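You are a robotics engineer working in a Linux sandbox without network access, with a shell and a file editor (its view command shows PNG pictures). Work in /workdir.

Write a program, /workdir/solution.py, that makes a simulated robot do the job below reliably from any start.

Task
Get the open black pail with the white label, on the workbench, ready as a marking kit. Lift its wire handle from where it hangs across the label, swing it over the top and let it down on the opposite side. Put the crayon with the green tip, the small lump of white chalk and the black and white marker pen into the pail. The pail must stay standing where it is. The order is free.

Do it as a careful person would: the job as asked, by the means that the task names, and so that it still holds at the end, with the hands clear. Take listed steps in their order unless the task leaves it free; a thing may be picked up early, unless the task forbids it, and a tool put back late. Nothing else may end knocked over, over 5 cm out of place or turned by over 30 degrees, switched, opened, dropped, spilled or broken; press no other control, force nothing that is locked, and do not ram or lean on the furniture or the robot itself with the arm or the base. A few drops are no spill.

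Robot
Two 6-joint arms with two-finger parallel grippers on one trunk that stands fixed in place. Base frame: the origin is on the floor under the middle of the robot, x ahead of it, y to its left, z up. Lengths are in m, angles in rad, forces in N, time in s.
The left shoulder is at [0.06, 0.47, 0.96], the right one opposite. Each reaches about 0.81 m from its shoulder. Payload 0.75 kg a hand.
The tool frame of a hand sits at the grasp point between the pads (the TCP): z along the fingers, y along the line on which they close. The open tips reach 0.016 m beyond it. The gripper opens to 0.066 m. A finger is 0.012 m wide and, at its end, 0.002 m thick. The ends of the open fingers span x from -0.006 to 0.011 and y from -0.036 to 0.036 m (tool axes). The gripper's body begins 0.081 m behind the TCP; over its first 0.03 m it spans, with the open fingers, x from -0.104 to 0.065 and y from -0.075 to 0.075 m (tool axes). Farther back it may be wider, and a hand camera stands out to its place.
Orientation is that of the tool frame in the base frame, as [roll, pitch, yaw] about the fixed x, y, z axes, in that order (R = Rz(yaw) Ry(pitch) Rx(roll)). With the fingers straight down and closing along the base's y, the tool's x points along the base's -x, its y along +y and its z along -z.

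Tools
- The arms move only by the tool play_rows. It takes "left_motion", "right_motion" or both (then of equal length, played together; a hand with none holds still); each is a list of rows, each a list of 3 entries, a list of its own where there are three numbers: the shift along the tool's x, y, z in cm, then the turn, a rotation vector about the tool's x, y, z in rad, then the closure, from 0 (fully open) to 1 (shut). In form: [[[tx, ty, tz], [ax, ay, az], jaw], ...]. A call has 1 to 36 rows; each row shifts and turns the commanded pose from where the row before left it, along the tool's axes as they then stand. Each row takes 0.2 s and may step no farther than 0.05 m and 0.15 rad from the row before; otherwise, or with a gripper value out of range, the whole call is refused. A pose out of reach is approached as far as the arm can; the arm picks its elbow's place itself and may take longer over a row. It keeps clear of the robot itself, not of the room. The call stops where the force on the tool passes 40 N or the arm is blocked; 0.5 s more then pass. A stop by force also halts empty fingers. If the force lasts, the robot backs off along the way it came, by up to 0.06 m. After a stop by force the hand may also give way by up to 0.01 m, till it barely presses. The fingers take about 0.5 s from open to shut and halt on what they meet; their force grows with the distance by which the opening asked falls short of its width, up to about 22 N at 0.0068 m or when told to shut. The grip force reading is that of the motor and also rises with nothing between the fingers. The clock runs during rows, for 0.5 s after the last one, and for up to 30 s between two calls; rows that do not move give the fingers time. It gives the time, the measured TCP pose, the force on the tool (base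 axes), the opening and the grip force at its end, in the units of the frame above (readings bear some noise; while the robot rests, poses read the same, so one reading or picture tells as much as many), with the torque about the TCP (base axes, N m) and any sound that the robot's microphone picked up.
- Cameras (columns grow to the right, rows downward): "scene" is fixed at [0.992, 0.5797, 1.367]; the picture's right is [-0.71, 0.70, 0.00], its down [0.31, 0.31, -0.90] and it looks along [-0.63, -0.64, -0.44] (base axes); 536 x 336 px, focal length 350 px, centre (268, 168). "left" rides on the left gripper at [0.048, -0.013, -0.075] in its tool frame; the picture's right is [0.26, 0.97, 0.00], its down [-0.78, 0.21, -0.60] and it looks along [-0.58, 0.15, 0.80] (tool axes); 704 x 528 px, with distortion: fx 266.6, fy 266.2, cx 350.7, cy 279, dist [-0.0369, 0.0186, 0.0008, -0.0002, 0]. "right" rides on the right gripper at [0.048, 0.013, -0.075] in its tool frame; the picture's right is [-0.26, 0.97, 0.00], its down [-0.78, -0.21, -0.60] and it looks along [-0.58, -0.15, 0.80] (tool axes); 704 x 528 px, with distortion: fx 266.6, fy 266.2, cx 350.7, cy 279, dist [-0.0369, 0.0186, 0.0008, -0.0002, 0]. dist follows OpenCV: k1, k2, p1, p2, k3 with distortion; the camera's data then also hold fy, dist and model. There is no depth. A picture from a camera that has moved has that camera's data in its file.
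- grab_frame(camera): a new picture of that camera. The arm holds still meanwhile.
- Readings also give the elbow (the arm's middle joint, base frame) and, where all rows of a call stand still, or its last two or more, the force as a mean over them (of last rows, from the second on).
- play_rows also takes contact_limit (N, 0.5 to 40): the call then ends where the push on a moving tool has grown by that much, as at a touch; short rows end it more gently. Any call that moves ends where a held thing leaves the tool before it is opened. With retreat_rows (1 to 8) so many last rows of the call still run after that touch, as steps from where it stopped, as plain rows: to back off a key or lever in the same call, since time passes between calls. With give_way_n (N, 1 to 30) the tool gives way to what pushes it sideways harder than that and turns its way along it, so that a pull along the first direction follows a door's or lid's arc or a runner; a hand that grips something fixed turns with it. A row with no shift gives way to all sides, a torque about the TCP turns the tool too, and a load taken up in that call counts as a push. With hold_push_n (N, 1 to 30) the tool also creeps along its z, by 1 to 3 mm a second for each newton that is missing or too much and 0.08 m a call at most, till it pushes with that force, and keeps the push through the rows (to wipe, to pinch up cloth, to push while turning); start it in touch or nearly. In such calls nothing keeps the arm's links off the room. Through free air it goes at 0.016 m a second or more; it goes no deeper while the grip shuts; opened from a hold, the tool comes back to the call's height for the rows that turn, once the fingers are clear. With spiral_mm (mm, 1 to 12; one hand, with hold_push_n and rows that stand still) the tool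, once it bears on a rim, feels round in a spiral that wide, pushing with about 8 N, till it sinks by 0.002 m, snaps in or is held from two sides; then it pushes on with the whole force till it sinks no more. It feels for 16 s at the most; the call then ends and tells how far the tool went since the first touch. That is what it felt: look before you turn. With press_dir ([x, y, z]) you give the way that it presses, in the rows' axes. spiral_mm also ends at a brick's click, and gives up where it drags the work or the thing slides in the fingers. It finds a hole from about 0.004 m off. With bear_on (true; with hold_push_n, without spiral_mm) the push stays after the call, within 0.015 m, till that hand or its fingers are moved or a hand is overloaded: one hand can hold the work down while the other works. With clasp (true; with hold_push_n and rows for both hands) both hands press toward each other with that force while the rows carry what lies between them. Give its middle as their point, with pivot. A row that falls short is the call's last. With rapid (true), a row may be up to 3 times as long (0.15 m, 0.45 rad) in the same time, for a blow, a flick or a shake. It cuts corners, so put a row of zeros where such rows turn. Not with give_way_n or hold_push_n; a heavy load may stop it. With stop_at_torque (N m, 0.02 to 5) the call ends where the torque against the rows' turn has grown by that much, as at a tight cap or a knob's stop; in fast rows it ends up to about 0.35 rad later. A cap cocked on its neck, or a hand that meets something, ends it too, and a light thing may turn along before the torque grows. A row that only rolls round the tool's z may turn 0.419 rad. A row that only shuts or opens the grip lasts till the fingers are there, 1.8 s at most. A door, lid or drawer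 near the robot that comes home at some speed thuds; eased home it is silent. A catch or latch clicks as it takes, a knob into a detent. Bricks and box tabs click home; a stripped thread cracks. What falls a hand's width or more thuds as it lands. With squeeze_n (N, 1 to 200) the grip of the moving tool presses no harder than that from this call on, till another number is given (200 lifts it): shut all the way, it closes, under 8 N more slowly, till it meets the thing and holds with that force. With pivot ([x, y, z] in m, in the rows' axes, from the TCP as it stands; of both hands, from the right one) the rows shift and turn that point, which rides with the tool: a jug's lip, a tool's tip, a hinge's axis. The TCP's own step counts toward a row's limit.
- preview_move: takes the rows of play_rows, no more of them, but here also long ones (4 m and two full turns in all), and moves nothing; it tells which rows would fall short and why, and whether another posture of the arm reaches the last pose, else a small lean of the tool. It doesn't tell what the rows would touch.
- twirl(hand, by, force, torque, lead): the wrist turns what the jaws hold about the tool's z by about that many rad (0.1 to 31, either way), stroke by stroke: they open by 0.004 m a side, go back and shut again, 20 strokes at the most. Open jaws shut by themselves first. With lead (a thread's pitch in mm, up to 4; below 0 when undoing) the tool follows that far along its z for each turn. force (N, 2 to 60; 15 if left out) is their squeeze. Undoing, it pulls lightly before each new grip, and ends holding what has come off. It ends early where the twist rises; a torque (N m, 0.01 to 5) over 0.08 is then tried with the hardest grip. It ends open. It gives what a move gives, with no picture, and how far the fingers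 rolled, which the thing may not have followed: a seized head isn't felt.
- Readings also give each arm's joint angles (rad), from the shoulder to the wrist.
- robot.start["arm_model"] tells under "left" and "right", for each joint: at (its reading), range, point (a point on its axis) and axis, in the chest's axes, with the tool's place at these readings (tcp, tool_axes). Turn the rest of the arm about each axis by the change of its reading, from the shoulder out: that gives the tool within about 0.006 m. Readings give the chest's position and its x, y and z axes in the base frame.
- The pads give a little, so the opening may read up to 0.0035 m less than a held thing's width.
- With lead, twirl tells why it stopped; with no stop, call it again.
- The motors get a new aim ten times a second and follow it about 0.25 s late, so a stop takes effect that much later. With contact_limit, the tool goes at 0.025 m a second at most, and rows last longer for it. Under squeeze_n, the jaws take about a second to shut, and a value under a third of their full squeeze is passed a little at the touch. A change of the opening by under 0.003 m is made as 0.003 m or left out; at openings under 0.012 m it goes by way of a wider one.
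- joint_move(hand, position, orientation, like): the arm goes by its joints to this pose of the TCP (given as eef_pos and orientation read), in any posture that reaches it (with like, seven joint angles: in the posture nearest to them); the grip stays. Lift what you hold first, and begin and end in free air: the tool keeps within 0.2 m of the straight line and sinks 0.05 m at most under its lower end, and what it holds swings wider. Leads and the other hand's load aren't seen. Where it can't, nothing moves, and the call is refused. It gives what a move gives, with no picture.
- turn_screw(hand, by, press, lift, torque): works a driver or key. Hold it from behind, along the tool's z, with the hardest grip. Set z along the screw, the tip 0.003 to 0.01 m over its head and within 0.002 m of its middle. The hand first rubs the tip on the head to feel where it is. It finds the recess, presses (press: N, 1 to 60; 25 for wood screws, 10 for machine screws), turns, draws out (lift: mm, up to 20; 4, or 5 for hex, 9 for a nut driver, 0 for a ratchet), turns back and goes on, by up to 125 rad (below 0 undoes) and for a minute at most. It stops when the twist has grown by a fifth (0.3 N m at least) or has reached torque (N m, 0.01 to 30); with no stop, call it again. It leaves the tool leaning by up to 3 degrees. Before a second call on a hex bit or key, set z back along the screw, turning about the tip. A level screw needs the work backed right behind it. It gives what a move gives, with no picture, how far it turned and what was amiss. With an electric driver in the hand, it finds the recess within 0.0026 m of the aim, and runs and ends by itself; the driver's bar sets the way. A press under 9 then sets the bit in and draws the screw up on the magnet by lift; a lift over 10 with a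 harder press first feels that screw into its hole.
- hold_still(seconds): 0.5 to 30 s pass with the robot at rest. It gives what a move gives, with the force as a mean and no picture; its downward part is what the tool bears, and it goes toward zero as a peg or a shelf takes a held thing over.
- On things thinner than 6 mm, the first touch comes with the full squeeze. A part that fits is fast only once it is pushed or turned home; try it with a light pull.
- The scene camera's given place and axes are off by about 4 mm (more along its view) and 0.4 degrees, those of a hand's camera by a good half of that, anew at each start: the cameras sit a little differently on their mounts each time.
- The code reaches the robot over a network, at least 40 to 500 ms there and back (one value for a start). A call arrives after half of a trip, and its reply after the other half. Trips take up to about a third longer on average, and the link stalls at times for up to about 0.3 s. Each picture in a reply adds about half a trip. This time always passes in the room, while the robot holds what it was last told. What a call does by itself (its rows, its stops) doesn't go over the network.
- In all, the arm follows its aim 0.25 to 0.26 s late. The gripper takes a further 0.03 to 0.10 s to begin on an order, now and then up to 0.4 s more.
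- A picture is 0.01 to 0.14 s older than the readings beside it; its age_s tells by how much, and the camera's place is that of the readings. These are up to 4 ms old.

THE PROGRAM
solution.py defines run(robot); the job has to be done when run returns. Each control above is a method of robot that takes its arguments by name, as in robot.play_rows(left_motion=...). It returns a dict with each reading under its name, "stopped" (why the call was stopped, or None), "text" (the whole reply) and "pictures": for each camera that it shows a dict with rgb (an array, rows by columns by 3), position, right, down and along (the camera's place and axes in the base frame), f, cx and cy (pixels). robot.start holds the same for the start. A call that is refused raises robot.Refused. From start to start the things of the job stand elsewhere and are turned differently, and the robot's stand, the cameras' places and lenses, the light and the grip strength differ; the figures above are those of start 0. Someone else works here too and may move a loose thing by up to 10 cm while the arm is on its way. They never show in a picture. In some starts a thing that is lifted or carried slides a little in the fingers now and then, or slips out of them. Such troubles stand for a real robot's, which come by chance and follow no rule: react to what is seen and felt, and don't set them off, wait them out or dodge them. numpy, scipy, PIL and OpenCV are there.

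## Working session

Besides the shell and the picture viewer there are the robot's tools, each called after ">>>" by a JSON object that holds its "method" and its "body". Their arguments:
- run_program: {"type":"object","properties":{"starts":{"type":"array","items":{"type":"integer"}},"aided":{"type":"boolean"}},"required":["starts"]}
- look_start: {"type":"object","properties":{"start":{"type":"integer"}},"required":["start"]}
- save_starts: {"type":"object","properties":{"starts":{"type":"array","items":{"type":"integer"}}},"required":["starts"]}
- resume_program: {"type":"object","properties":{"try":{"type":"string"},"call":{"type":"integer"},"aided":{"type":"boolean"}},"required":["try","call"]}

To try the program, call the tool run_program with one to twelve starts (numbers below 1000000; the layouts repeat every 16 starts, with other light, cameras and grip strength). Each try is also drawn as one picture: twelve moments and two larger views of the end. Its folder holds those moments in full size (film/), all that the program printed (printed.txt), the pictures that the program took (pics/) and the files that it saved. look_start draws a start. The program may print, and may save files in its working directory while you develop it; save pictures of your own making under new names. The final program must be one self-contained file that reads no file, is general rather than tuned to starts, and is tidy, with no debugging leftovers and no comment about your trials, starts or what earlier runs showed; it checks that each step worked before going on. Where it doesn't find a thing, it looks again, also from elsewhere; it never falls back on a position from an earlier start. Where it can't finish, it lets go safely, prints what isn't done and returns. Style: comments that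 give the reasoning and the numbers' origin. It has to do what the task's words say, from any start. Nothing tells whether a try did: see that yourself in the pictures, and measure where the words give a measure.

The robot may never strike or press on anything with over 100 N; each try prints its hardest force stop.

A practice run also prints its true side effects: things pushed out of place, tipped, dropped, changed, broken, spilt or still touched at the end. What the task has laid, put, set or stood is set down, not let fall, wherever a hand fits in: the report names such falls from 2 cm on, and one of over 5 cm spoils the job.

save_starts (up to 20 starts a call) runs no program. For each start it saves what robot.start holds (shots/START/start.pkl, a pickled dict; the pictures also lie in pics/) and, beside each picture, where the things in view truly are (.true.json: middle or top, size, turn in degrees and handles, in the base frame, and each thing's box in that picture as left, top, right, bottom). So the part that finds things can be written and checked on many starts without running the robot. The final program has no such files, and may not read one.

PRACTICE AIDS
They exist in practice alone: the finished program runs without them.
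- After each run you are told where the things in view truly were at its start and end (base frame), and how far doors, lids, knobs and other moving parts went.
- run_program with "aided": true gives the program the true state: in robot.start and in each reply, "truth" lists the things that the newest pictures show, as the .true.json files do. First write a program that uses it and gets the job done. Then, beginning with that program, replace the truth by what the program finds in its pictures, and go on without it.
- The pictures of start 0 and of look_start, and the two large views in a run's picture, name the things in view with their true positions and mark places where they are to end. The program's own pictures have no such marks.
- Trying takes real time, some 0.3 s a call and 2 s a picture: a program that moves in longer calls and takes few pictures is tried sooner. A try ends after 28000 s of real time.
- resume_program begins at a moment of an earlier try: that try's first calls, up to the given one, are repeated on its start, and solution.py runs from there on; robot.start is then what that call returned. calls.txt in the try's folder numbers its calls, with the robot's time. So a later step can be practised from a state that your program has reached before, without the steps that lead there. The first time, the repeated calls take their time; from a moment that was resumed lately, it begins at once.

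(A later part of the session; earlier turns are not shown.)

View /workdir/m_z.png

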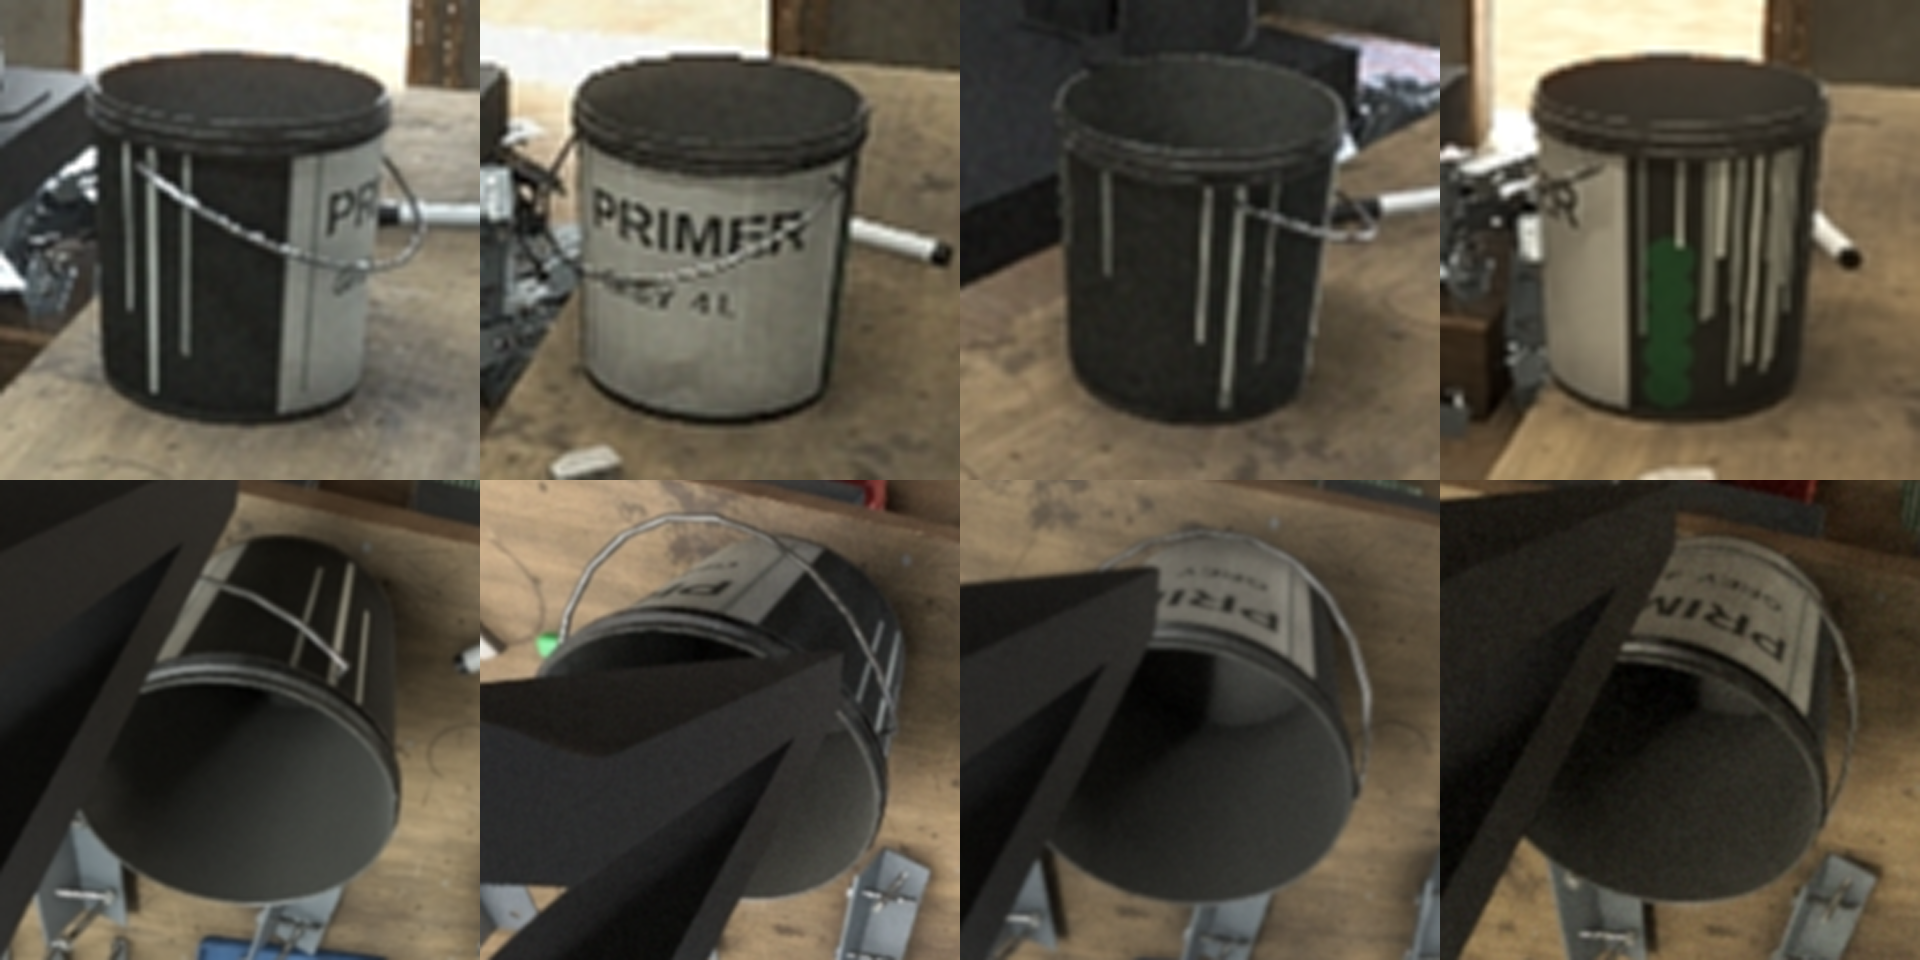

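View /workdir/m_left.png

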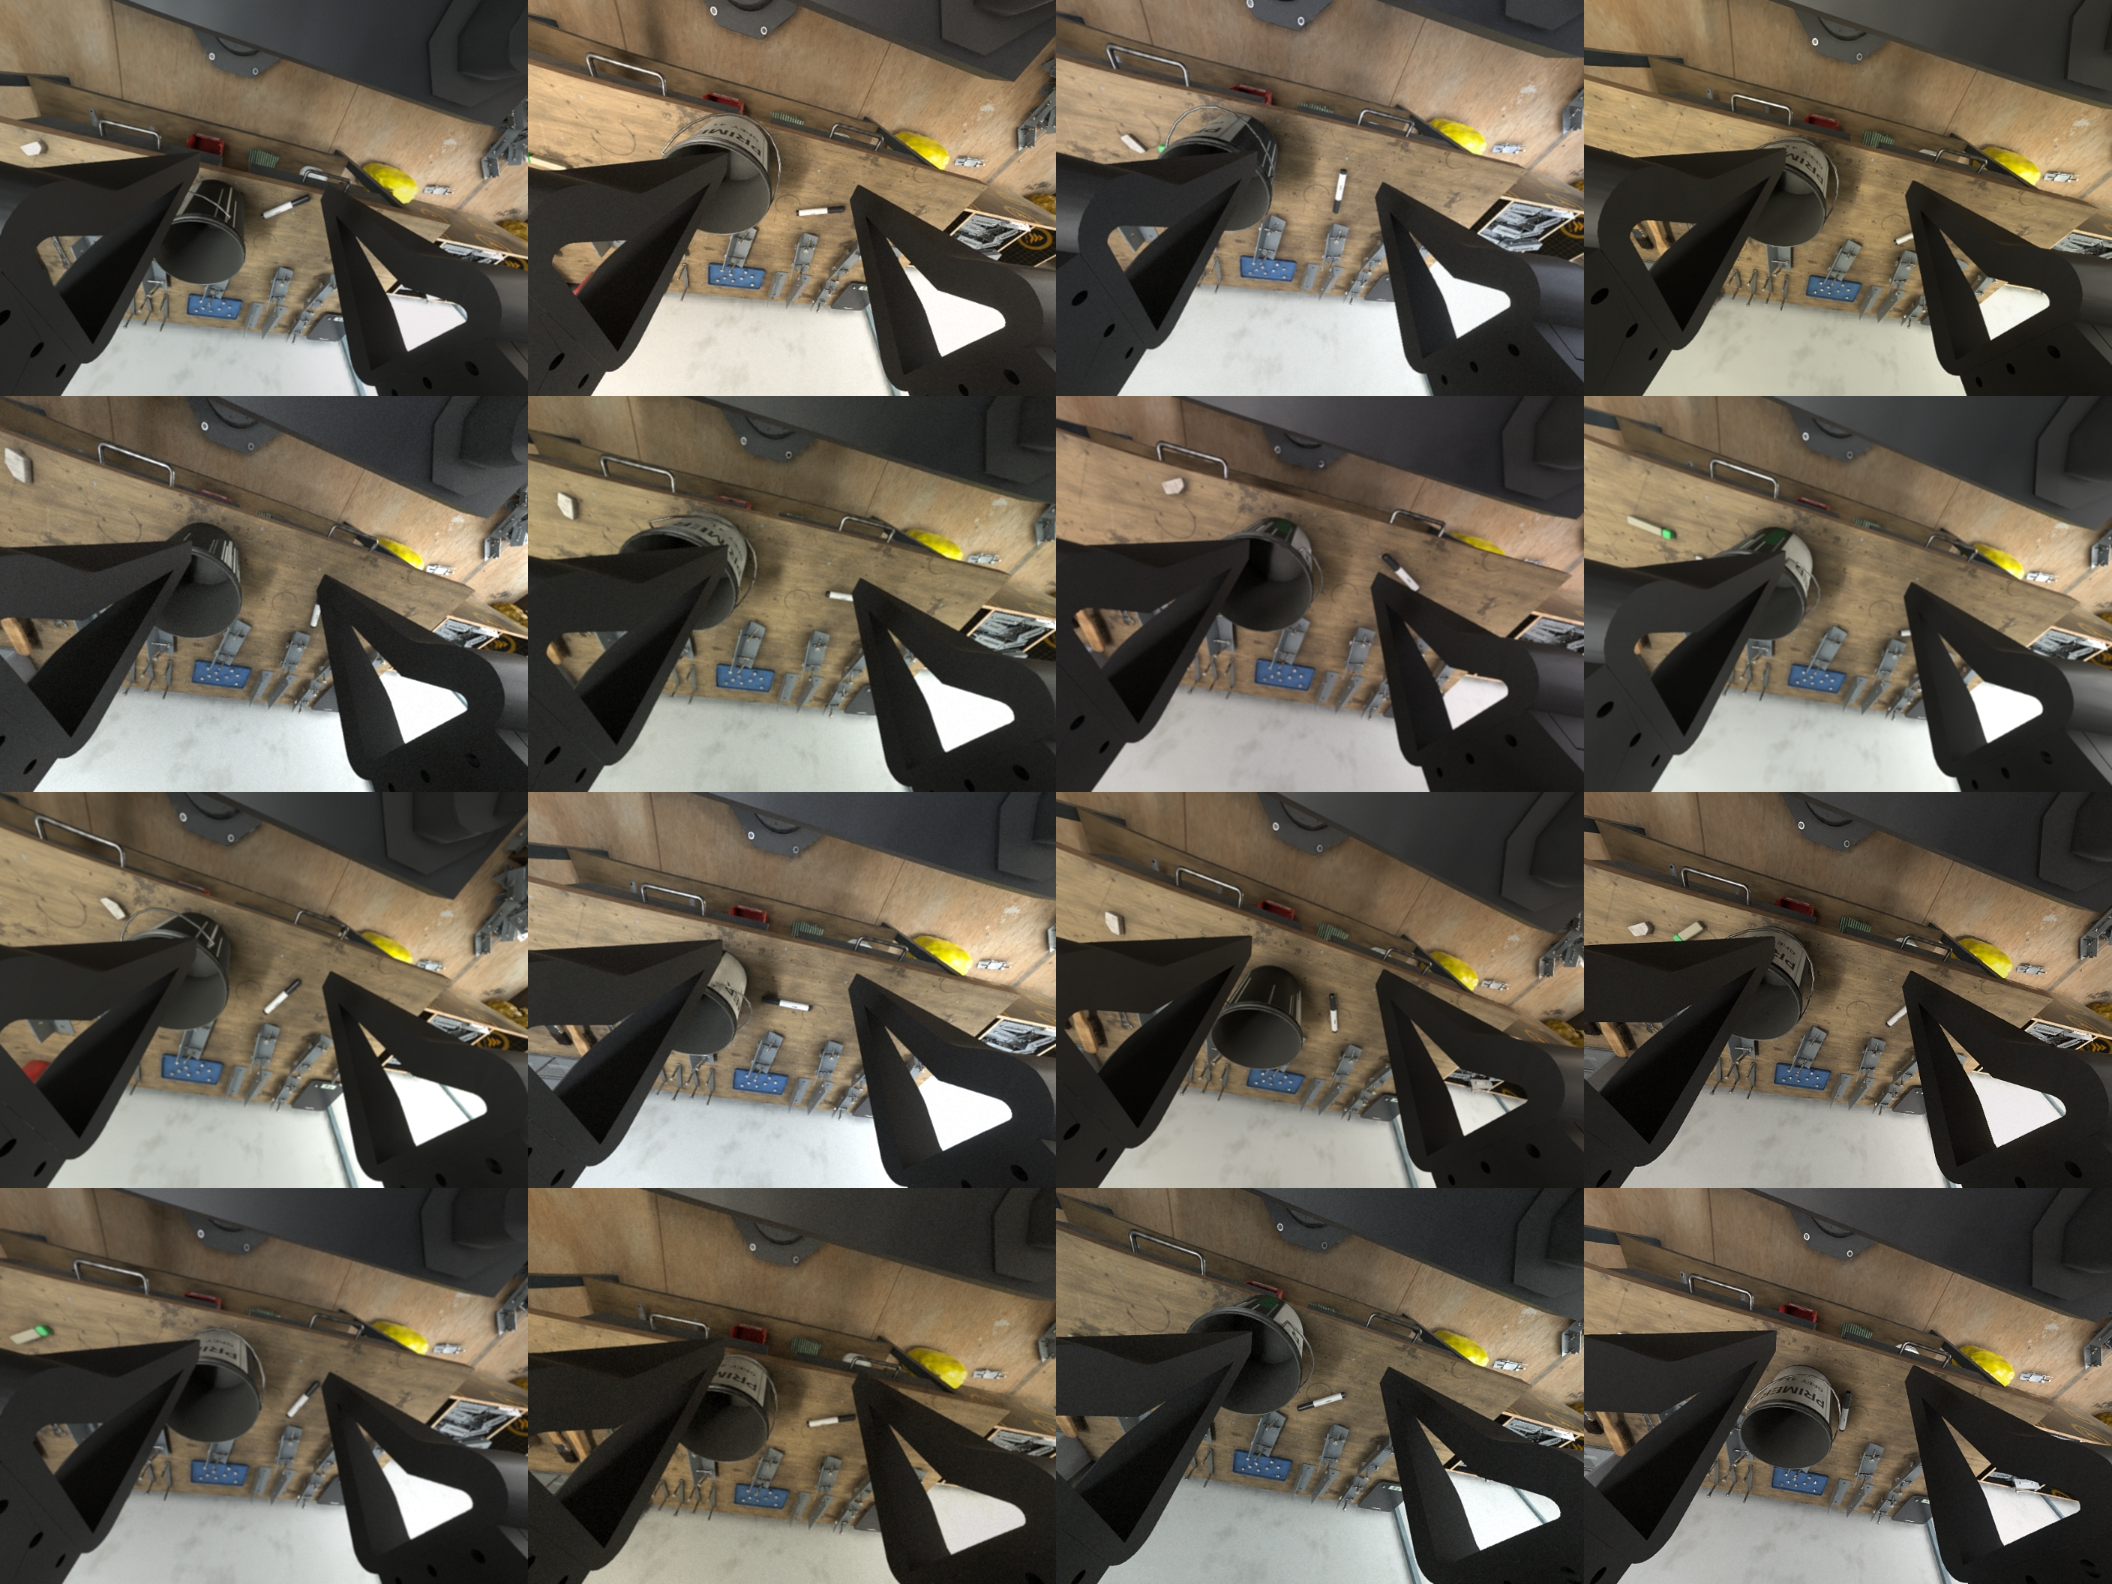

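```bash
mkdir -p /workdir/dev; cd /workdir
cat > solution.py <<'EOF'
import numpy as np, pickle, cv2
from scipy.spatial.transform import Rotation as Rot
LOG=[]
def pose(r,h): return np.array(r[h+'_eef_pos']), Rot.from_euler('xyz',r[h+'_orientation']).as_matrix()
def rows(p0,R0,p1,R1,jaw,step=0.03,turn=0.1):
    rv=Rot.from_matrix(R0.T@R1).as_rotvec()
    n=max(1,int(np.ceil(max(np.linalg.norm(p1-p0)/step,np.linalg.norm(rv)/turn))))
    out=[];R=R0
    for i in range(n):
        out.append([(R.T@(p1-p0)/n*100).tolist(),(rv/n).tolist(),jaw]); R=R@Rot.from_rotvec(rv/n).as_matrix()
    return out
DOWN=np.diag([-1.,1,-1])
def run(robot):
    r=robot.start
    print([k for k in r]); print(r.get('truth'))
    print([m for m in dir(robot) if not m.startswith('_')])
    def show(tag,r,h='left',cmd=None):
        p,R=pose(r,h)
        print(tag,r['clock'],p,r[h+'_orientation'],'F',r[h+'_ft_force'],'w',r[h+'_width'],r['stopped'],list(r.get('pictures',{})), '' if cmd is None else ('err mm',np.round((p-cmd[0])*1000,1),'deg',np.round(np.degrees(Rot.from_matrix(R@cmd[1].T).as_rotvec()),2)))
        LOG.append((tag,r))
    p,R=pose(r,'left')
    for i in range(3):
        r=robot.play_rows(left_motion=[[[0,0,0],[0,0,0],0]]); show('zero',r,cmd=(p,R))
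    print(r['text'])
    goals=[([0.35,0.25,1.15],0,0,1),([0.45,0.2,1.1],0,-40,1),([0.48,0.13,1.1],20,-40,1),([0.48,0.13,1.1],20,-40,1),([0.48,0.13,1.12],20,-40,1),([0.48,0.13,1.1],20,-40,0.5),([0.40,0.3,1.0],0,-40,0),([0.40,0.3,1.0],0,50,0),([0.40,0.3,1.0],0,140,1)]
    for g,t,yw,j in goals:
        R1=Rot.from_euler('z',yw,degrees=True).as_matrix()@Rot.from_euler('y',-t,degrees=True).as_matrix()@DOWN
        p1=np.array(g)
        m=rows(p,R,p1,R1,j)
        pv=robot.preview_move(left_motion=m); print(pv['text'][:600])
        r=robot.play_rows(left_motion=m); p,R=p1,R1
        show(str((g,t,yw)),r,cmd=(p,R))
        r=robot.grab_frame(camera='left'); show('  frame',r,cmd=(p,R))
        r=robot.grab_frame(camera='scene'); LOG.append(('scene',r))
    print(r['text']); print(r.get('truth'))
    pickle.dump(LOG,open('log.pkl','wb'))
EOF
```

```text
(no output)
```

>>> {"method": "run_program", "body": {"starts": [0], "aided": true}}

```text
start 0: the program crashed; ended at 4 s after 6 calls; force stops 0; side effects: none; picture: runs/002_start0/film.png
truly, at the start (base frame, m): wire handle of the pail middle [0.494, 0.018, 0.919], turned to -0.0 degrees (shut 0.0, open 170.0); marking crayon middle [0.663, -0.221, 0.808], turned 81.0 degrees; primer pail middle [0.522, 0.074, 0.889], turned 90.0 degrees; lump of chalk middle [0.461, -0.313, 0.807], turned -55.0 degrees; marker pen middle [0.478, 0.253, 0.809], turned 131.0 degrees
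truly, at the end (base frame, m): wire handle of the pail middle [0.494, 0.018, 0.919], turned to -0.0 degrees (shut 0.0, open 170.0); marking crayon middle [0.663, -0.221, 0.808], turned 81.0 degrees; primer pail middle [0.522, 0.074, 0.889], turned 90.0 degrees; lump of chalk middle [0.461, -0.313, 0.807], turned -55.0 degrees; marker pen middle [0.478, 0.253, 0.809], turned 131.0 degrees
truly, parts that move: wire handle of the pail turns from 0 (shut) to 170 (open) degrees: -0 at the start, -0 to -0 on the way, -0 at the end
046, 0.025, 0.014], 'yaw': -55.0, 'tilt': 0, 'foot_top_z': [0.8, 0.814]}, {'name': 'marker pen', 'centre': [0.478, 0.253, 0.809], 'size': [0.135, 0.02, 0.018], 'yaw': 131.0, 'tilt': 0, 'foot_top_z': [0.8, 0.818]}]
['Refused', 'start']
zero 0.8 [0.2654 0.1162 1.1652] [3.135, -0.009, 3.138] F [-1.7, 1.8, -2.6] w 0.066 None [] ('err mm', array([-0.4, -0.2,  0.1]), 'deg', array([-0.11,  0.11, -0.11]))
zero 1.6 [0.2654 0.1163 1.1652] [3.135, -0.009, 3.14] F [-2.0, 1.8, -2.9] w 0.066 None [] ('err mm', array([-0.4, -0.1,  0.1]), 'deg', array([-0.11,  0.11,  0.  ]))
zero 2.4 [0.2654 0.1163 1.1652] [3.135, -0.009, 3.14] F [-0.7, 0.7, -2.2] w 0.066 None [] ('err mm', array([-0.4, -0.1,  0.1]), 'deg', array([-0.11,  0.11,  0.  ]))
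clock: 2.4
left_eef_pos: [0.2654, 0.1163, 1.1652]
left_orientation: [3.135, -0.009, 3.14]
left_ft_force: [-0.7, 0.7, -2.2]
left_mean force: [-1.33, 0.99, -2.32]
left_moment: [-0.1, -0.17, 0.01]
left_width: 0.066
left_grasp_force: 0.1
left_joint angles: [1.044, 0.291, 0.0, 0.813, 0.005, 2.047, 1.042]
left_elbow: [0.1321, 0.3461, 1.2301]
right_eef_pos: [0.2658, -0.1173, 1.165]
right_orientation: [-3.133, -0.007, -3.14]
right_ft_force: [-7.0, -10.4, -11.9]
right_mean force: [-6.94, -10.69, -11.85]
right_moment: [0.28, -0.27, -0.06]
right_width: 0.066
right_grasp_force: 0.0
right_joint angles: [1.04, 0.288, 0.0, 0.82, 0.003, 2.046, 1.04]
right_elbow: [0.1321, -0.3469, 1.2311]
left joints allow a turn about the tool's z of: [4.014, -1.92]
chest position: [0.0, -0.0, 0.96]
chest axes: [[1.0, 0.0, 0.0], [0.0, 1.0, 0.0], [0.0, 0.0, 1.0]]
every row is in reach
([0.35, 0.25, 1.15], 0, 0) 4.2 [0.3543 0.2467 1.1439] [3.133, -0.019, -3.14] F [16.5, -12.6, 13.1] w 0.0 None [] ('err mm', array([ 4.3, -3.3, -6.1]), 'deg', array([0.49, 1.09, 0.09]))
Traceback (most recent call last):
  File "solution.py", line 33, in run
    r=robot.grab_frame(camera='left'); show('  frame',r,cmd=(p,R))
                                       ~~~~^^^^^^^^^^^^^^^^^^^^^^^
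  File "solution.py", line 18, in show
    p,R=pose(r,h)
        ~~~~^^^^^
  File "solution.py", line 4, in pose
    def pose(r,h): return np.array(r[h+'_eef_pos']), Rot.from_euler('xyz',r[h+'_orientation']).as_matrix()
                                   ~^^^^^^^^^^^^^^
KeyError: 'left_eef_pos'
```

```bash
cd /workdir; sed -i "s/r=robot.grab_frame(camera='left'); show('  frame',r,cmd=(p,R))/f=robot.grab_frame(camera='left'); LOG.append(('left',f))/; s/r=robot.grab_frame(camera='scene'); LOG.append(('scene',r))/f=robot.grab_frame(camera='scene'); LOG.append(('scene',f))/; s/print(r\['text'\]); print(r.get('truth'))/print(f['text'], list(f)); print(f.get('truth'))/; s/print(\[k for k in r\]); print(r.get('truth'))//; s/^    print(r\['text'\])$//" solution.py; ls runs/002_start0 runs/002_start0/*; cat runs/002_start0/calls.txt
```

```text
runs/002_start0/calls.txt
runs/002_start0/film.png
runs/002_start0/printed.txt
runs/002_start0/solution.py

runs/002_start0:
calls.txt
film
film.png
pics
printed.txt
solution.py

runs/002_start0/film:
00_0s.png
01_0s.png
02_0s.png
03_0s.png
04_0s.png
05_0s.png
06_4s.png
07_4s.png
08_4s.png
09_4s.png
10_4s.png
11_4s.png

runs/002_start0/pics:
000_left.json
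000_left.png
000_right.json
000_right.png
000_scene.json
000_scene.png
006_left.json
006_left.png
1 0.8 s play_rows
2 1.6 s play_rows
3 2.4 s play_rows
4 2.4 s preview_move
5 4.2 s play_rows
6 4.3 s grab_frame
```

>>> {"method": "run_program", "body": {"starts": [0], "aided": true}}

```text
start 0: the program ran to its end; ended at 23 s after 39 calls; force stops 0; side effects: none; picture: runs/003_start0/film.png
truly, at the start (base frame, m): wire handle of the pail middle [0.494, 0.018, 0.919], turned to -0.0 degrees (shut 0.0, open 170.0); marking crayon middle [0.663, -0.221, 0.808], turned 81.0 degrees; primer pail middle [0.522, 0.074, 0.889], turned 90.0 degrees; lump of chalk middle [0.461, -0.313, 0.807], turned -55.0 degrees; marker pen middle [0.478, 0.253, 0.809], turned 131.0 degrees
truly, at the end (base frame, m): wire handle of the pail middle [0.494, 0.018, 0.919], turned to -0.0 degrees (shut 0.0, open 170.0); marking crayon middle [0.663, -0.221, 0.808], turned 81.0 degrees; primer pail middle [0.522, 0.074, 0.889], turned 90.0 degrees; lump of chalk middle [0.461, -0.313, 0.807], turned -55.0 degrees; marker pen middle [0.478, 0.253, 0.809], turned 131.0 degrees; left bench drawer middle [0.583, 0.38, 0.686], slid to 0.0 (shut 0.0, open 0.33); short strap of the three-nut bracket middle [0.791, 0.329, 0.826], turned 8.0 degrees; long strap of the three-nut bracket middle [0.796, 0.337, 0.832], turned 8.0 degrees; three-nut bracket middle [0.798, 0.334, 0.832], turned 8.0 degrees
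truly, parts that move: wire handle of the pail turns from 0 (shut) to 170 (open) degrees: -0 at the start, -0 to -0 on the way, -0 at the end; left bench drawer slides from 0 (shut) to 330 (open) mm: 0 at the start, 0 to 0 on the way, 0 at the end
 0.13, 1.12], 20, -40) 10.4 [0.4794 0.1334 1.122 ] [-3.135, 0.353, 2.442] F [-21.2, 18.1, -15.8] w 0.0 None [] ('err mm', array([-0.6,  3.4,  2. ]), 'deg', array([-0.42,  0.06, -0.21]))
every row is in reach
([0.48, 0.13, 1.1], 20, -40) 12.0 [0.484  0.1299 1.084 ] [-3.133, 0.32, 2.451] F [25.0, -20.2, 12.4] w 0.033 None [] ('err mm', array([  4. ,  -0.1, -16. ]), 'deg', array([0.71, 1.58, 0.27]))
every row is in reach
([0.4, 0.3, 1.0], 0, -40) 14.7 [0.4014 0.2964 0.9922] [-3.126, -0.014, 2.445] F [17.2, -9.2, 3.2] w 0.066 None [] ('err mm', array([ 1.4, -3.6, -7.8]), 'deg', array([-0.17,  1.19,  0.09]))
every row is in reach
([0.4, 0.3, 1.0], 0, 50) 18.9 [0.4011 0.3008 0.9924] [3.126, -0.012, -2.272] F [16.9, -7.0, 2.4] w 0.066 None [] ('err mm', array([ 1.1,  0.8, -7.6]), 'deg', array([ 0.05,  1.13, -0.18]))
every row is in reach
([0.4, 0.3, 1.0], 0, 140) 23.0 [0.4003 0.3004 0.9929] [3.124, 0.014, -0.71] F [7.6, -4.0, -0.5] w 0.0 None [] ('err mm', array([ 0.3,  0.4, -7.1]), 'deg', array([-0.25,  1.26, -0.67]))
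taken ['stopped', 'text', 'taken', 'truth', 'pictures']
[{'name': 'wire handle of the pail', 'centre': [0.494, 0.018, 0.919], 'moves': 'turns', 'axis': [-0.89, 0.45, 0.0], 'pivot': [0.522, 0.074, 0.949], 'now': -0.0, 'shut_open': [0.0, 170.0]}, {'name': 'marking crayon', 'centre': [0.663, -0.221, 0.808], 'size': [0.076, 0.019, 0.016], 'yaw': 81.0, 'tilt': 0, 'foot_top_z': [0.8, 0.816]}, {'name': 'primer pail', 'centre': [0.522, 0.074, 0.889], 'size': [0.17, 0.166, 0.178], 'yaw': 90.0, 'tilt': 0, 'foot_top_z': [0.8, 0.978]}, {'name': 'lump of chalk', 'centre': [0.461, -0.313, 0.807], 'size': [0.046, 0.025, 0.014], 'yaw': -55.0, 'tilt': 0, 'foot_top_z': [0.8, 0.814]}, {'name': 'marker pen', 'centre': [0.478, 0.253, 0.809], 'size': [0.135, 0.02, 0.018], 'yaw': 131.0, 'tilt': 0, 'foot_top_z': [0.8, 0.818]}, {'name': 'left bench drawer', 'centre': [0.583, 0.38, 0.686], 'handles': [[0.401, 0.38, 0.705]], 'moves': 'slides', 'axis': [-1.0, 0.0, 0.0], 'now': 0.0, 'shut_open': [0.0, 0.33]}, {'name': 'short strap of the three-nut bracket', 'centre': [0.791, 0.329, 0.826], 'size': [0.112, 0.014, 0.063], 'yaw': 8.0, 'tilt': 91, 'foot_top_z': [0.819, 0.834]}, {'name': 'long strap of the three-nut bracket', 'centre': [0.796, 0.337, 0.832], 'size': [0.16, 0.014, 0.063], 'yaw': 8.0, 'tilt': 21, 'foot_top_z': [0.8, 0.864]}, {'name': 'three-nut bracket', 'centre': [0.798, 0.334, 0.832], 'size': [0.19, 0.05, 0.05], 'yaw': 8.0, 'tilt': 21, 'foot_top_z': [0.8, 0.865]}]
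```

```bash
cd /workdir; cut -c1-230 runs/003_start0/printed.txt | grep -v "every row" | head -20; ls runs/003_start0 runs/003_start0/pics | head -40; python3 -c "
import pickle,numpy as np,cv2
L=pickle.load(open('runs/003_start0/log.pkl','rb'))
a=[r['pictures']['left']['rgb'] for t,r in L if t=='left']
b=[r['pictures']['scene']['rgb'] for t,r in L if t=='scene']
m=np.vstack([np.hstack([a[0],a[1]]),np.hstack([a[2],a[5]])])
cv2.imwrite('m.png',m[:,:,::-1])
m=np.hstack([cv2.resize(b[i][20:270,220:470],(625,625),interpolation=cv2.INTER_CUBIC) for i in (6,7,8)])
m=(255*(m/255.)**0.6).astype(np.uint8)
cv2.imwrite('m2.png',m[:,:,::-1])
"
```

```text
['Refused', 'start']
zero 0.8 [0.2654 0.1162 1.1652] [3.135, -0.009, 3.138] F [-1.7, 1.8, -2.6] w 0.066 None [] ('err mm', array([-0.4, -0.2,  0.1]), 'deg', array([-0.11,  0.11, -0.11]))
zero 1.6 [0.2654 0.1163 1.1652] [3.135, -0.009, 3.14] F [-2.0, 1.8, -2.9] w 0.066 None [] ('err mm', array([-0.4, -0.1,  0.1]), 'deg', array([-0.11,  0.11,  0.  ]))
zero 2.4 [0.2654 0.1163 1.1652] [3.135, -0.009, 3.14] F [-0.7, 0.7, -2.2] w 0.066 None [] ('err mm', array([-0.4, -0.1,  0.1]), 'deg', array([-0.11,  0.11,  0.  ]))
([0.35, 0.25, 1.15], 0, 0) 4.2 [0.3543 0.2467 1.1439] [3.133, -0.019, -3.14] F [16.5, -12.6, 13.1] w 0.0 None [] ('err mm', array([ 4.3, -3.3, -6.1]), 'deg', array([0.49, 1.09, 0.09]))
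([0.45, 0.2, 1.1], 0, -40) 6.5 [0.4476 0.2021 1.1014] [-3.135, 0.0, 2.448] F [-22.6, 14.4, -15.9] w 0.0 None [] ('err mm', array([-2.4,  2.1,  1.4]), 'deg', array([-0.29,  0.24,  0.26]))
([0.48, 0.13, 1.1], 20, -40) 8.2 [0.4839 0.1305 1.0841] [-3.135, 0.314, 2.442] F [25.2, -19.3, 12.4] w 0.0 None [] ('err mm', array([  3.9,   0.5, -15.9]), 'deg', array([ 1.02,  1.77, -0.21]))
([0.48, 0.13, 1.1], 20, -40) 9.3 [0.4841 0.1301 1.0845] [-3.135, 0.318, 2.442] F [24.0, -18.4, 11.9] w 0.0 None [] ('err mm', array([  4.1,   0.1, -15.5]), 'deg', array([ 0.87,  1.59, -0.21]))
([0.48, 0.13, 1.12], 20, -40) 10.4 [0.4794 0.1334 1.122 ] [-3.135, 0.353, 2.442] F [-21.2, 18.1, -15.8] w 0.0 None [] ('err mm', array([-0.6,  3.4,  2. ]), 'deg', array([-0.42,  0.06, -0.21]))
([0.48, 0.13, 1.1], 20, -40) 12.0 [0.484  0.1299 1.084 ] [-3.133, 0.32, 2.451] F [25.0, -20.2, 12.4] w 0.033 None [] ('err mm', array([  4. ,  -0.1, -16. ]), 'deg', array([0.71, 1.58, 0.27]))
([0.4, 0.3, 1.0], 0, -40) 14.7 [0.4014 0.2964 0.9922] [-3.126, -0.014, 2.445] F [17.2, -9.2, 3.2] w 0.066 None [] ('err mm', array([ 1.4, -3.6, -7.8]), 'deg', array([-0.17,  1.19,  0.09]))
([0.4, 0.3, 1.0], 0, 50) 18.9 [0.4011 0.3008 0.9924] [3.126, -0.012, -2.272] F [16.9, -7.0, 2.4] w 0.066 None [] ('err mm', array([ 1.1,  0.8, -7.6]), 'deg', array([ 0.05,  1.13, -0.18]))
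([0.4, 0.3, 1.0], 0, 140) 23.0 [0.4003 0.3004 0.9929] [3.124, 0.014, -0.71] F [7.6, -4.0, -0.5] w 0.0 None [] ('err mm', array([ 0.3,  0.4, -7.1]), 'deg', array([-0.25,  1.26, -0.67]))
taken ['stopped', 'text', 'taken', 'truth', 'pictures']
[{'name': 'wire handle of the pail', 'centre': [0.494, 0.018, 0.919], 'moves': 'turns', 'axis': [-0.89, 0.45, 0.0], 'pivot': [0.522, 0.074, 0.949], 'now': -0.0, 'shut_open': [0.0, 170.0]}, {'name': 'marking crayon', 'centre': [0.6
runs/003_start0:
calls.txt
film
film.png
log.pkl
pics
printed.txt
solution.py

runs/003_start0/pics:
000_left.json
000_left.png
000_right.json
000_right.png
000_scene.json
000_scene.png
006_left.json
006_left.png
007_scene.json
007_scene.png
010_left.json
010_left.png
011_scene.json
011_scene.png
014_left.json
014_left.png
015_scene.json
015_scene.png
018_left.json
018_left.png
019_scene.json
019_scene.png
022_left.json
022_left.png
023_scene.json
023_scene.png
026_left.json
026_left.png
027_scene.json
027_scene.png
```

View /workdir/m.png

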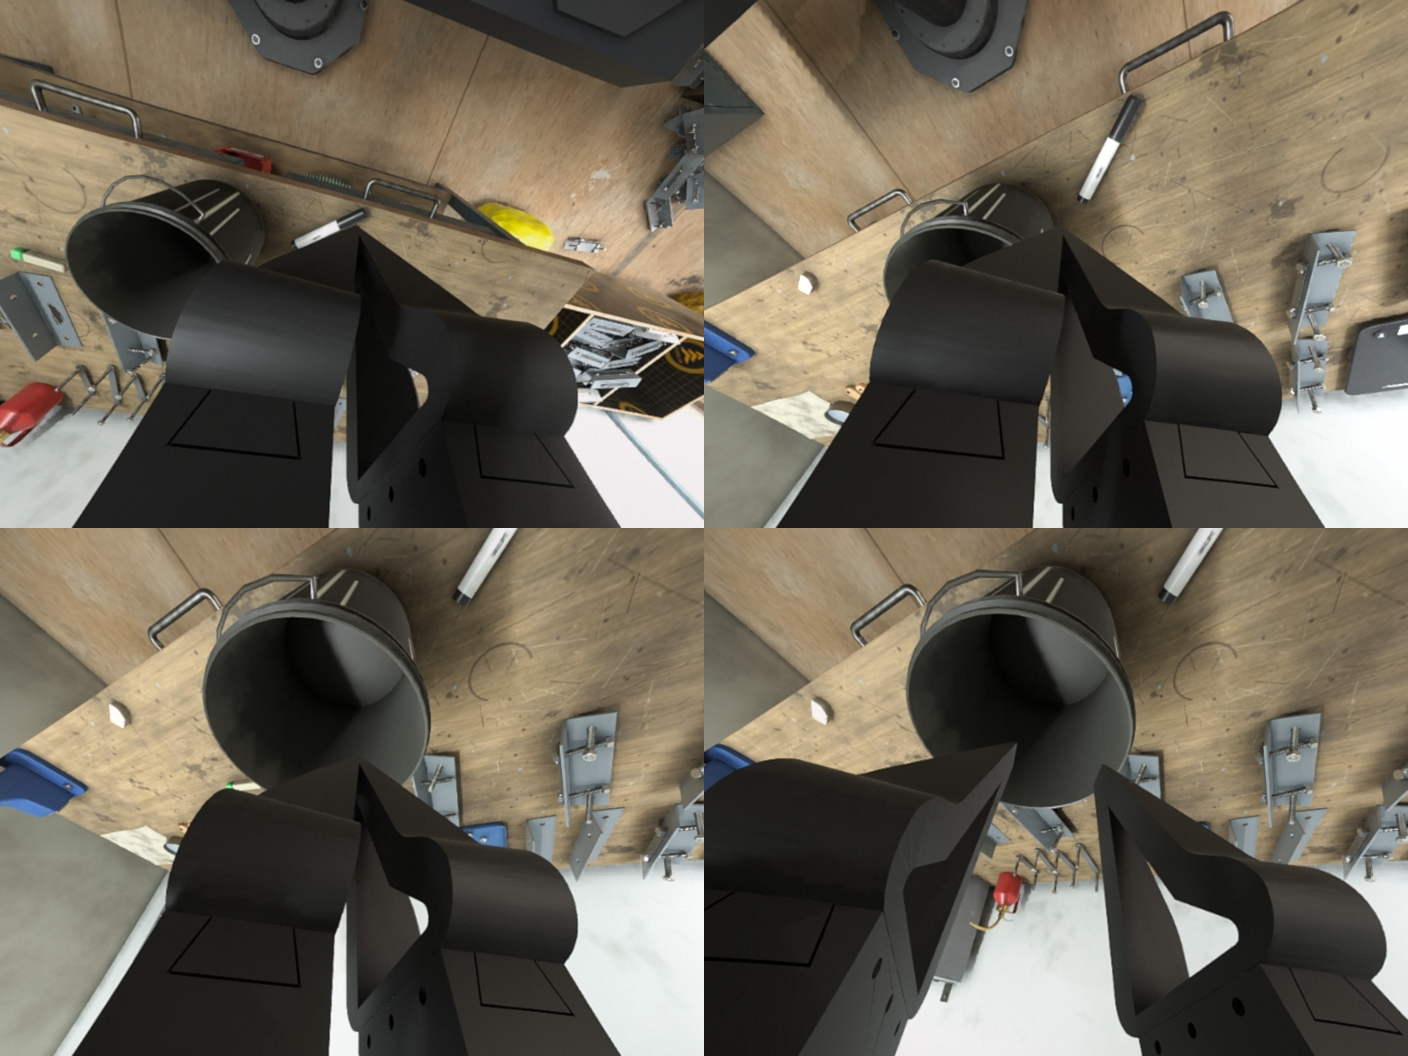

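View /workdir/m2.png

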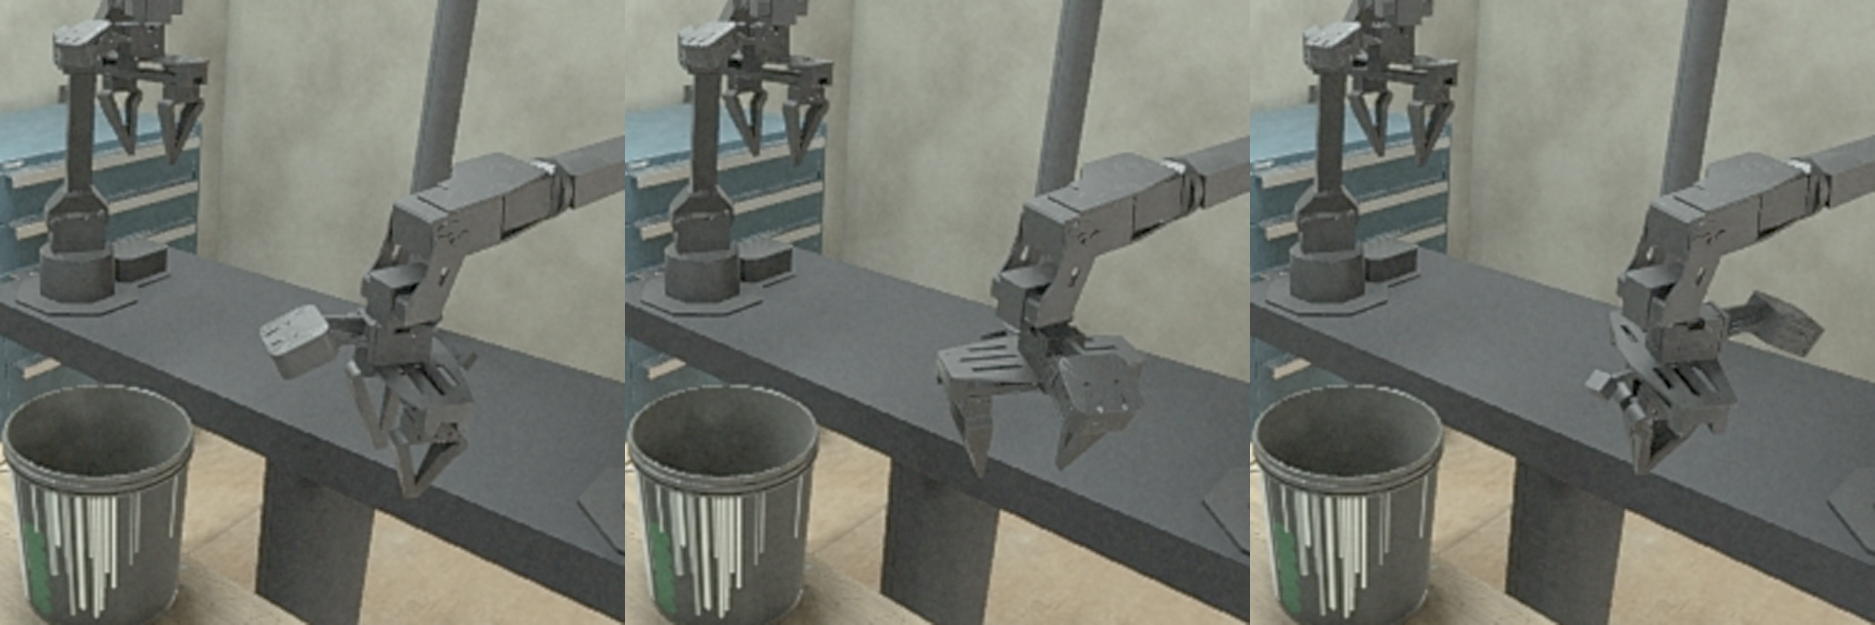

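```bash
cd /workdir; cat > dev/base.py <<'EOF'
import numpy as np, pickle, cv2
from scipy.spatial.transform import Rotation as Rot
np.set_printoptions(suppress=True,linewidth=200,precision=4)
LOG=[]
def pose(r,h): return np.array(r[h+'_eef_pos']), Rot.from_euler('xyz',r[h+'_orientation']).as_matrix()
def rows(p0,R0,p1,R1,jaw,step=0.03,turn=0.1):
    rv=Rot.from_matrix(R0.T@R1).as_rotvec()
    n=max(1,int(np.ceil(max(np.linalg.norm(p1-p0)/step,np.linalg.norm(rv)/turn)-1e-6)))
    out=[];R=R0
    for i in range(n):
        out.append([(R.T@(p1-p0)/n*100).tolist(),(rv/n).tolist(),jaw]); R=R@Rot.from_rotvec(rv/n).as_matrix()
    return out
DOWN=np.diag([-1.,1,-1])
def ori(yaw,tilt=0,side=0): return Rot.from_euler('z',yaw,degrees=True).as_matrix()@Rot.from_euler('y',-tilt,degrees=True).as_matrix()@Rot.from_euler('x',side,degrees=True).as_matrix()@DOWN
class A:
    def __init__(s,robot,h):
        s.robot=robot;s.h=h;s.p,s.R=pose(robot.start,h);s.j=0;s.r=robot.start
    def go(s,p=None,R=None,j=None,step=0.03,turn=0.1,extra=0,tag='',quiet=False,**kw):
        p=s.p if p is None else np.array(p,float); R=s.R if R is None else R; j=s.j if j is None else j
        m=rows(s.p,s.R,p,R,j,step,turn)+[[[0,0,0],[0,0,0],j]]*extra
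        while m:
            r=s.robot.play_rows(**{s.h+'_motion':m[:36]},**kw); m=m[36:]
            if r['stopped']: break
        s.p,s.R,s.j,s.r=p,R,j,r
        q,Q=pose(r,s.h)
        if not quiet: print(tag,'t',r['clock'],'cmd',p,'err',np.round((q-p)*1000,1),'deg',np.round(np.degrees(Rot.from_matrix(Q@R.T).as_rotvec()),1),'F',r[s.h+'_ft_force'],'w',r[s.h+'_width'],'q',r[s.h+'_joint angles'],r['stopped'] or '')
        return r
    def snap(s,tag='',cam=None):
        cam=cam or s.h
        f=s.robot.grab_frame(camera=cam)
        LOG.append(dict(tag=tag,cam=cam,pic=f['pictures'][cam],r={k:v for k,v in s.r.items() if k not in('pictures',)},truth=f.get('truth')))
        return f
def dump(): pickle.dump(LOG,open('log.pkl','wb'))
def truth(robot): return {t['name']:t for t in robot.start['truth']}
EOF
cat dev/base.py > solution.py; cat >> solution.py <<'EOF'
def run(robot):
    a=A(robot,'left')
    a.go([0.48,0.25,1.1],ori(-30,10))
    a.go([0.5,0.25,0.95],ori(-30,10))
    for d in [-2]*4+[2]*5+[-5]*3+[5]*3: a.go(a.p+[0,0,d/1000],tag='z%d'%d)
    a.go(a.p+[0,0,-0.03],step=0.003,tag='slow down')
    a.go(a.p+[0,0,0.03],step=0.003,tag='slow up')
    a.go(a.p+[0,0,-0.03],step=0.03,tag='fast down')
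    a.go(extra=8,tag='wait')
    a.go(a.p+[0,0,0.03],step=0.03,tag='fast up')
    a.go(extra=8,tag='wait')
    for d in [3]*3+[-3]*4: a.go(a.p+[d/1000,0,0],tag='x%d'%d)
    for d in [3]*3+[-3]*4: a.go(a.p+[0,d/1000,0],tag='y%d'%d)
    a.go(a.p+[0,0,-0.03],step=0.005,tag='contact down',contact_limit=5)
    a.go(a.p+[0,0,0.03],step=0.005,tag='contact up',contact_limit=5)
    print(a.r['text'])
EOF
```

```text
(no output)
```

>>> {"method": "run_program", "body": {"starts": [0], "aided": true}}

```text
start 0: the program ran to its end; ended at 41 s after 39 calls; force stops 0; side effects: none; picture: runs/004_start0/film.png
truly, at the start (base frame, m): wire handle of the pail middle [0.494, 0.018, 0.919], turned to -0.0 degrees (shut 0.0, open 170.0); marking crayon middle [0.663, -0.221, 0.808], turned 81.0 degrees; primer pail middle [0.522, 0.074, 0.889], turned 90.0 degrees; lump of chalk middle [0.461, -0.313, 0.807], turned -55.0 degrees; marker pen middle [0.478, 0.253, 0.809], turned 131.0 degrees
truly, at the end (base frame, m): wire handle of the pail middle [0.494, 0.018, 0.919], turned to -0.0 degrees (shut 0.0, open 170.0); marking crayon middle [0.663, -0.221, 0.808], turned 81.0 degrees; primer pail middle [0.522, 0.074, 0.889], turned 90.0 degrees; lump of chalk middle [0.461, -0.313, 0.807], turned -55.0 degrees; marker pen middle [0.478, 0.253, 0.809], turned 131.0 degrees; M8 nut middle [0.726, 0.317, 0.857], turned 8.0 degrees; left bench drawer middle [0.583, 0.38, 0.686], slid to 0.0 (shut 0.0, open 0.33); short strap of the three-nut bracket middle [0.791, 0.329, 0.826], turned 8.0 degrees; long strap of the three-nut bracket middle [0.796, 0.337, 0.832], turned 8.0 degrees; three-nut bracket middle [0.798, 0.334, 0.832], turned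 8.0 degrees; M8 nut middle [0.722, 0.497, 0.857], turned -7.0 degrees; short strap of the nutless bracket middle [0.793, 0.121, 0.826], turned -6.0 degrees; long strap of the nutless bracket middle [0.8, 0.128, 0.832], turned -6.0 degrees; nutless bracket middle [0.801, 0.124, 0.832], turned -6.0 degrees; M8 nut middle [0.834, 0.362, 0.826], turned 8.0 degrees; short strap of the bolted bracket middle [0.788, 0.491, 0.826], turned -7.0 degrees
truly, parts that move: wire handle of the pail turns from 0 (shut) to 170 (open) degrees: -0 at the start, -0 to -0 on the way, -0 at the end; left bench drawer slides from 0 (shut) to 330 (open) mm: 0 at the start, 0 to 0 on the way, 0 at the end
52] err [ -0.5  -2.1 -14.2] deg [ 0.2  1.9 -0. ] F [20.4, -10.7, 1.0] w 0.066 q [0.449, 0.391, 0.0, 1.447, 0.026, 1.162, -0.084] 
y3 t 35.6 cmd [0.497 0.259 0.952] err [  0.1  -1.4 -14. ] deg [ 0.2  1.9 -0. ] F [19.9, -11.4, 0.0] w 0.066 q [0.442, 0.387, 0.0, 1.452, 0.028, 1.161, -0.093] 
y-3 t 36.4 cmd [0.497 0.256 0.952] err [ -0.4   0.8 -13.9] deg [ 0.2  1.9 -0. ] F [4.5, -1.6, -5.4] w 0.066 q [0.443, 0.386, 0.0, 1.452, 0.028, 1.161, -0.091] 
y-3 t 37.2 cmd [0.497 0.253 0.952] err [ -1.2   1.5 -13.7] deg [ 0.1  1.9 -0. ] F [0.0, 1.1, -6.5] w 0.066 q [0.449, 0.386, 0.0, 1.452, 0.028, 1.161, -0.084] 
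y-3 t 38.0 cmd [0.497 0.25  0.952] err [ -2.2   2.  -12.8] deg [0.  1.8 0. ] F [-5.6, 3.6, -7.2] w 0.066 q [0.454, 0.386, 0.0, 1.45, 0.028, 1.161, -0.077] 
y-3 t 38.7 cmd [0.497 0.247 0.952] err [ -2.5   2.3 -11.6] deg [-0.1  1.7  0.1] F [-6.3, 3.9, -7.5] w 0.066 q [0.461, 0.386, 0.0, 1.447, 0.026, 1.161, -0.072] 
contact down t 40.0 cmd [0.497 0.247 0.922] err [-0.2  1.  16.8] deg [-0.5  0.8  0. ] F [-4.2, 1.9, -2.2] w 0.066 q [0.461, 0.386, 0.0, 1.454, 0.026, 1.138, -0.072] stopped in row 4 (left hand): the force on the tool changed by as much as was asked; the commanded pose now lies on the row's line, as far along as the tool got
contact up t 41.1 cmd [0.497 0.247 0.952] err [  0.1   0.9 -10.9] deg [-0.4  0.9  0. ] F [3.9, -1.4, 1.9] w 0.066 q [0.461, 0.386, 0.0, 1.447, 0.026, 1.148, -0.072] stopped in row 3 (left hand): the force on the tool changed by as much as was asked; the commanded pose now lies on the row's line, as far along as the tool got
clock: 41.1
left_eef_pos: [0.4971, 0.2479, 0.9411]
left_orientation: [-3.127, 0.164, 2.621]
left_ft_force: [3.9, -1.4, 1.9]
left_moment: [0.12, 0.34, -0.01]
left_width: 0.066
left_grasp_force: 0.0
left_joint angles: [0.461, 0.386, 0.0, 1.447, 0.026, 1.148, -0.072]
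left_elbow: [0.211, 0.3949, 1.2159]
right_eef_pos: [0.2661, -0.1171, 1.1652]
right_orientation: [-3.133, -0.009, -3.142]
right_ft_force: [0.2, -2.0, -0.3]
right_moment: [0.01, -0.01, 0.02]
right_width: 0.066
right_grasp_force: 0.0
right_joint angles: [1.04, 0.29, 0.0, 0.817, 0.005, 2.047, 1.04]
right_elbow: [0.1321, -0.3469, 1.2311]
left joints allow a turn about the tool's z of: [2.967, -3.142]
chest position: [0.0, -0.0, 0.96]
chest axes: [[1.0, 0.0, 0.0], [0.0, 1.0, 0.0], [0.0, 0.0, 1.0]]
stopped in row 3 (left hand): the force on the tool changed by as much as was asked; the commanded pose now lies on the row's line, as far along as the tool got
```

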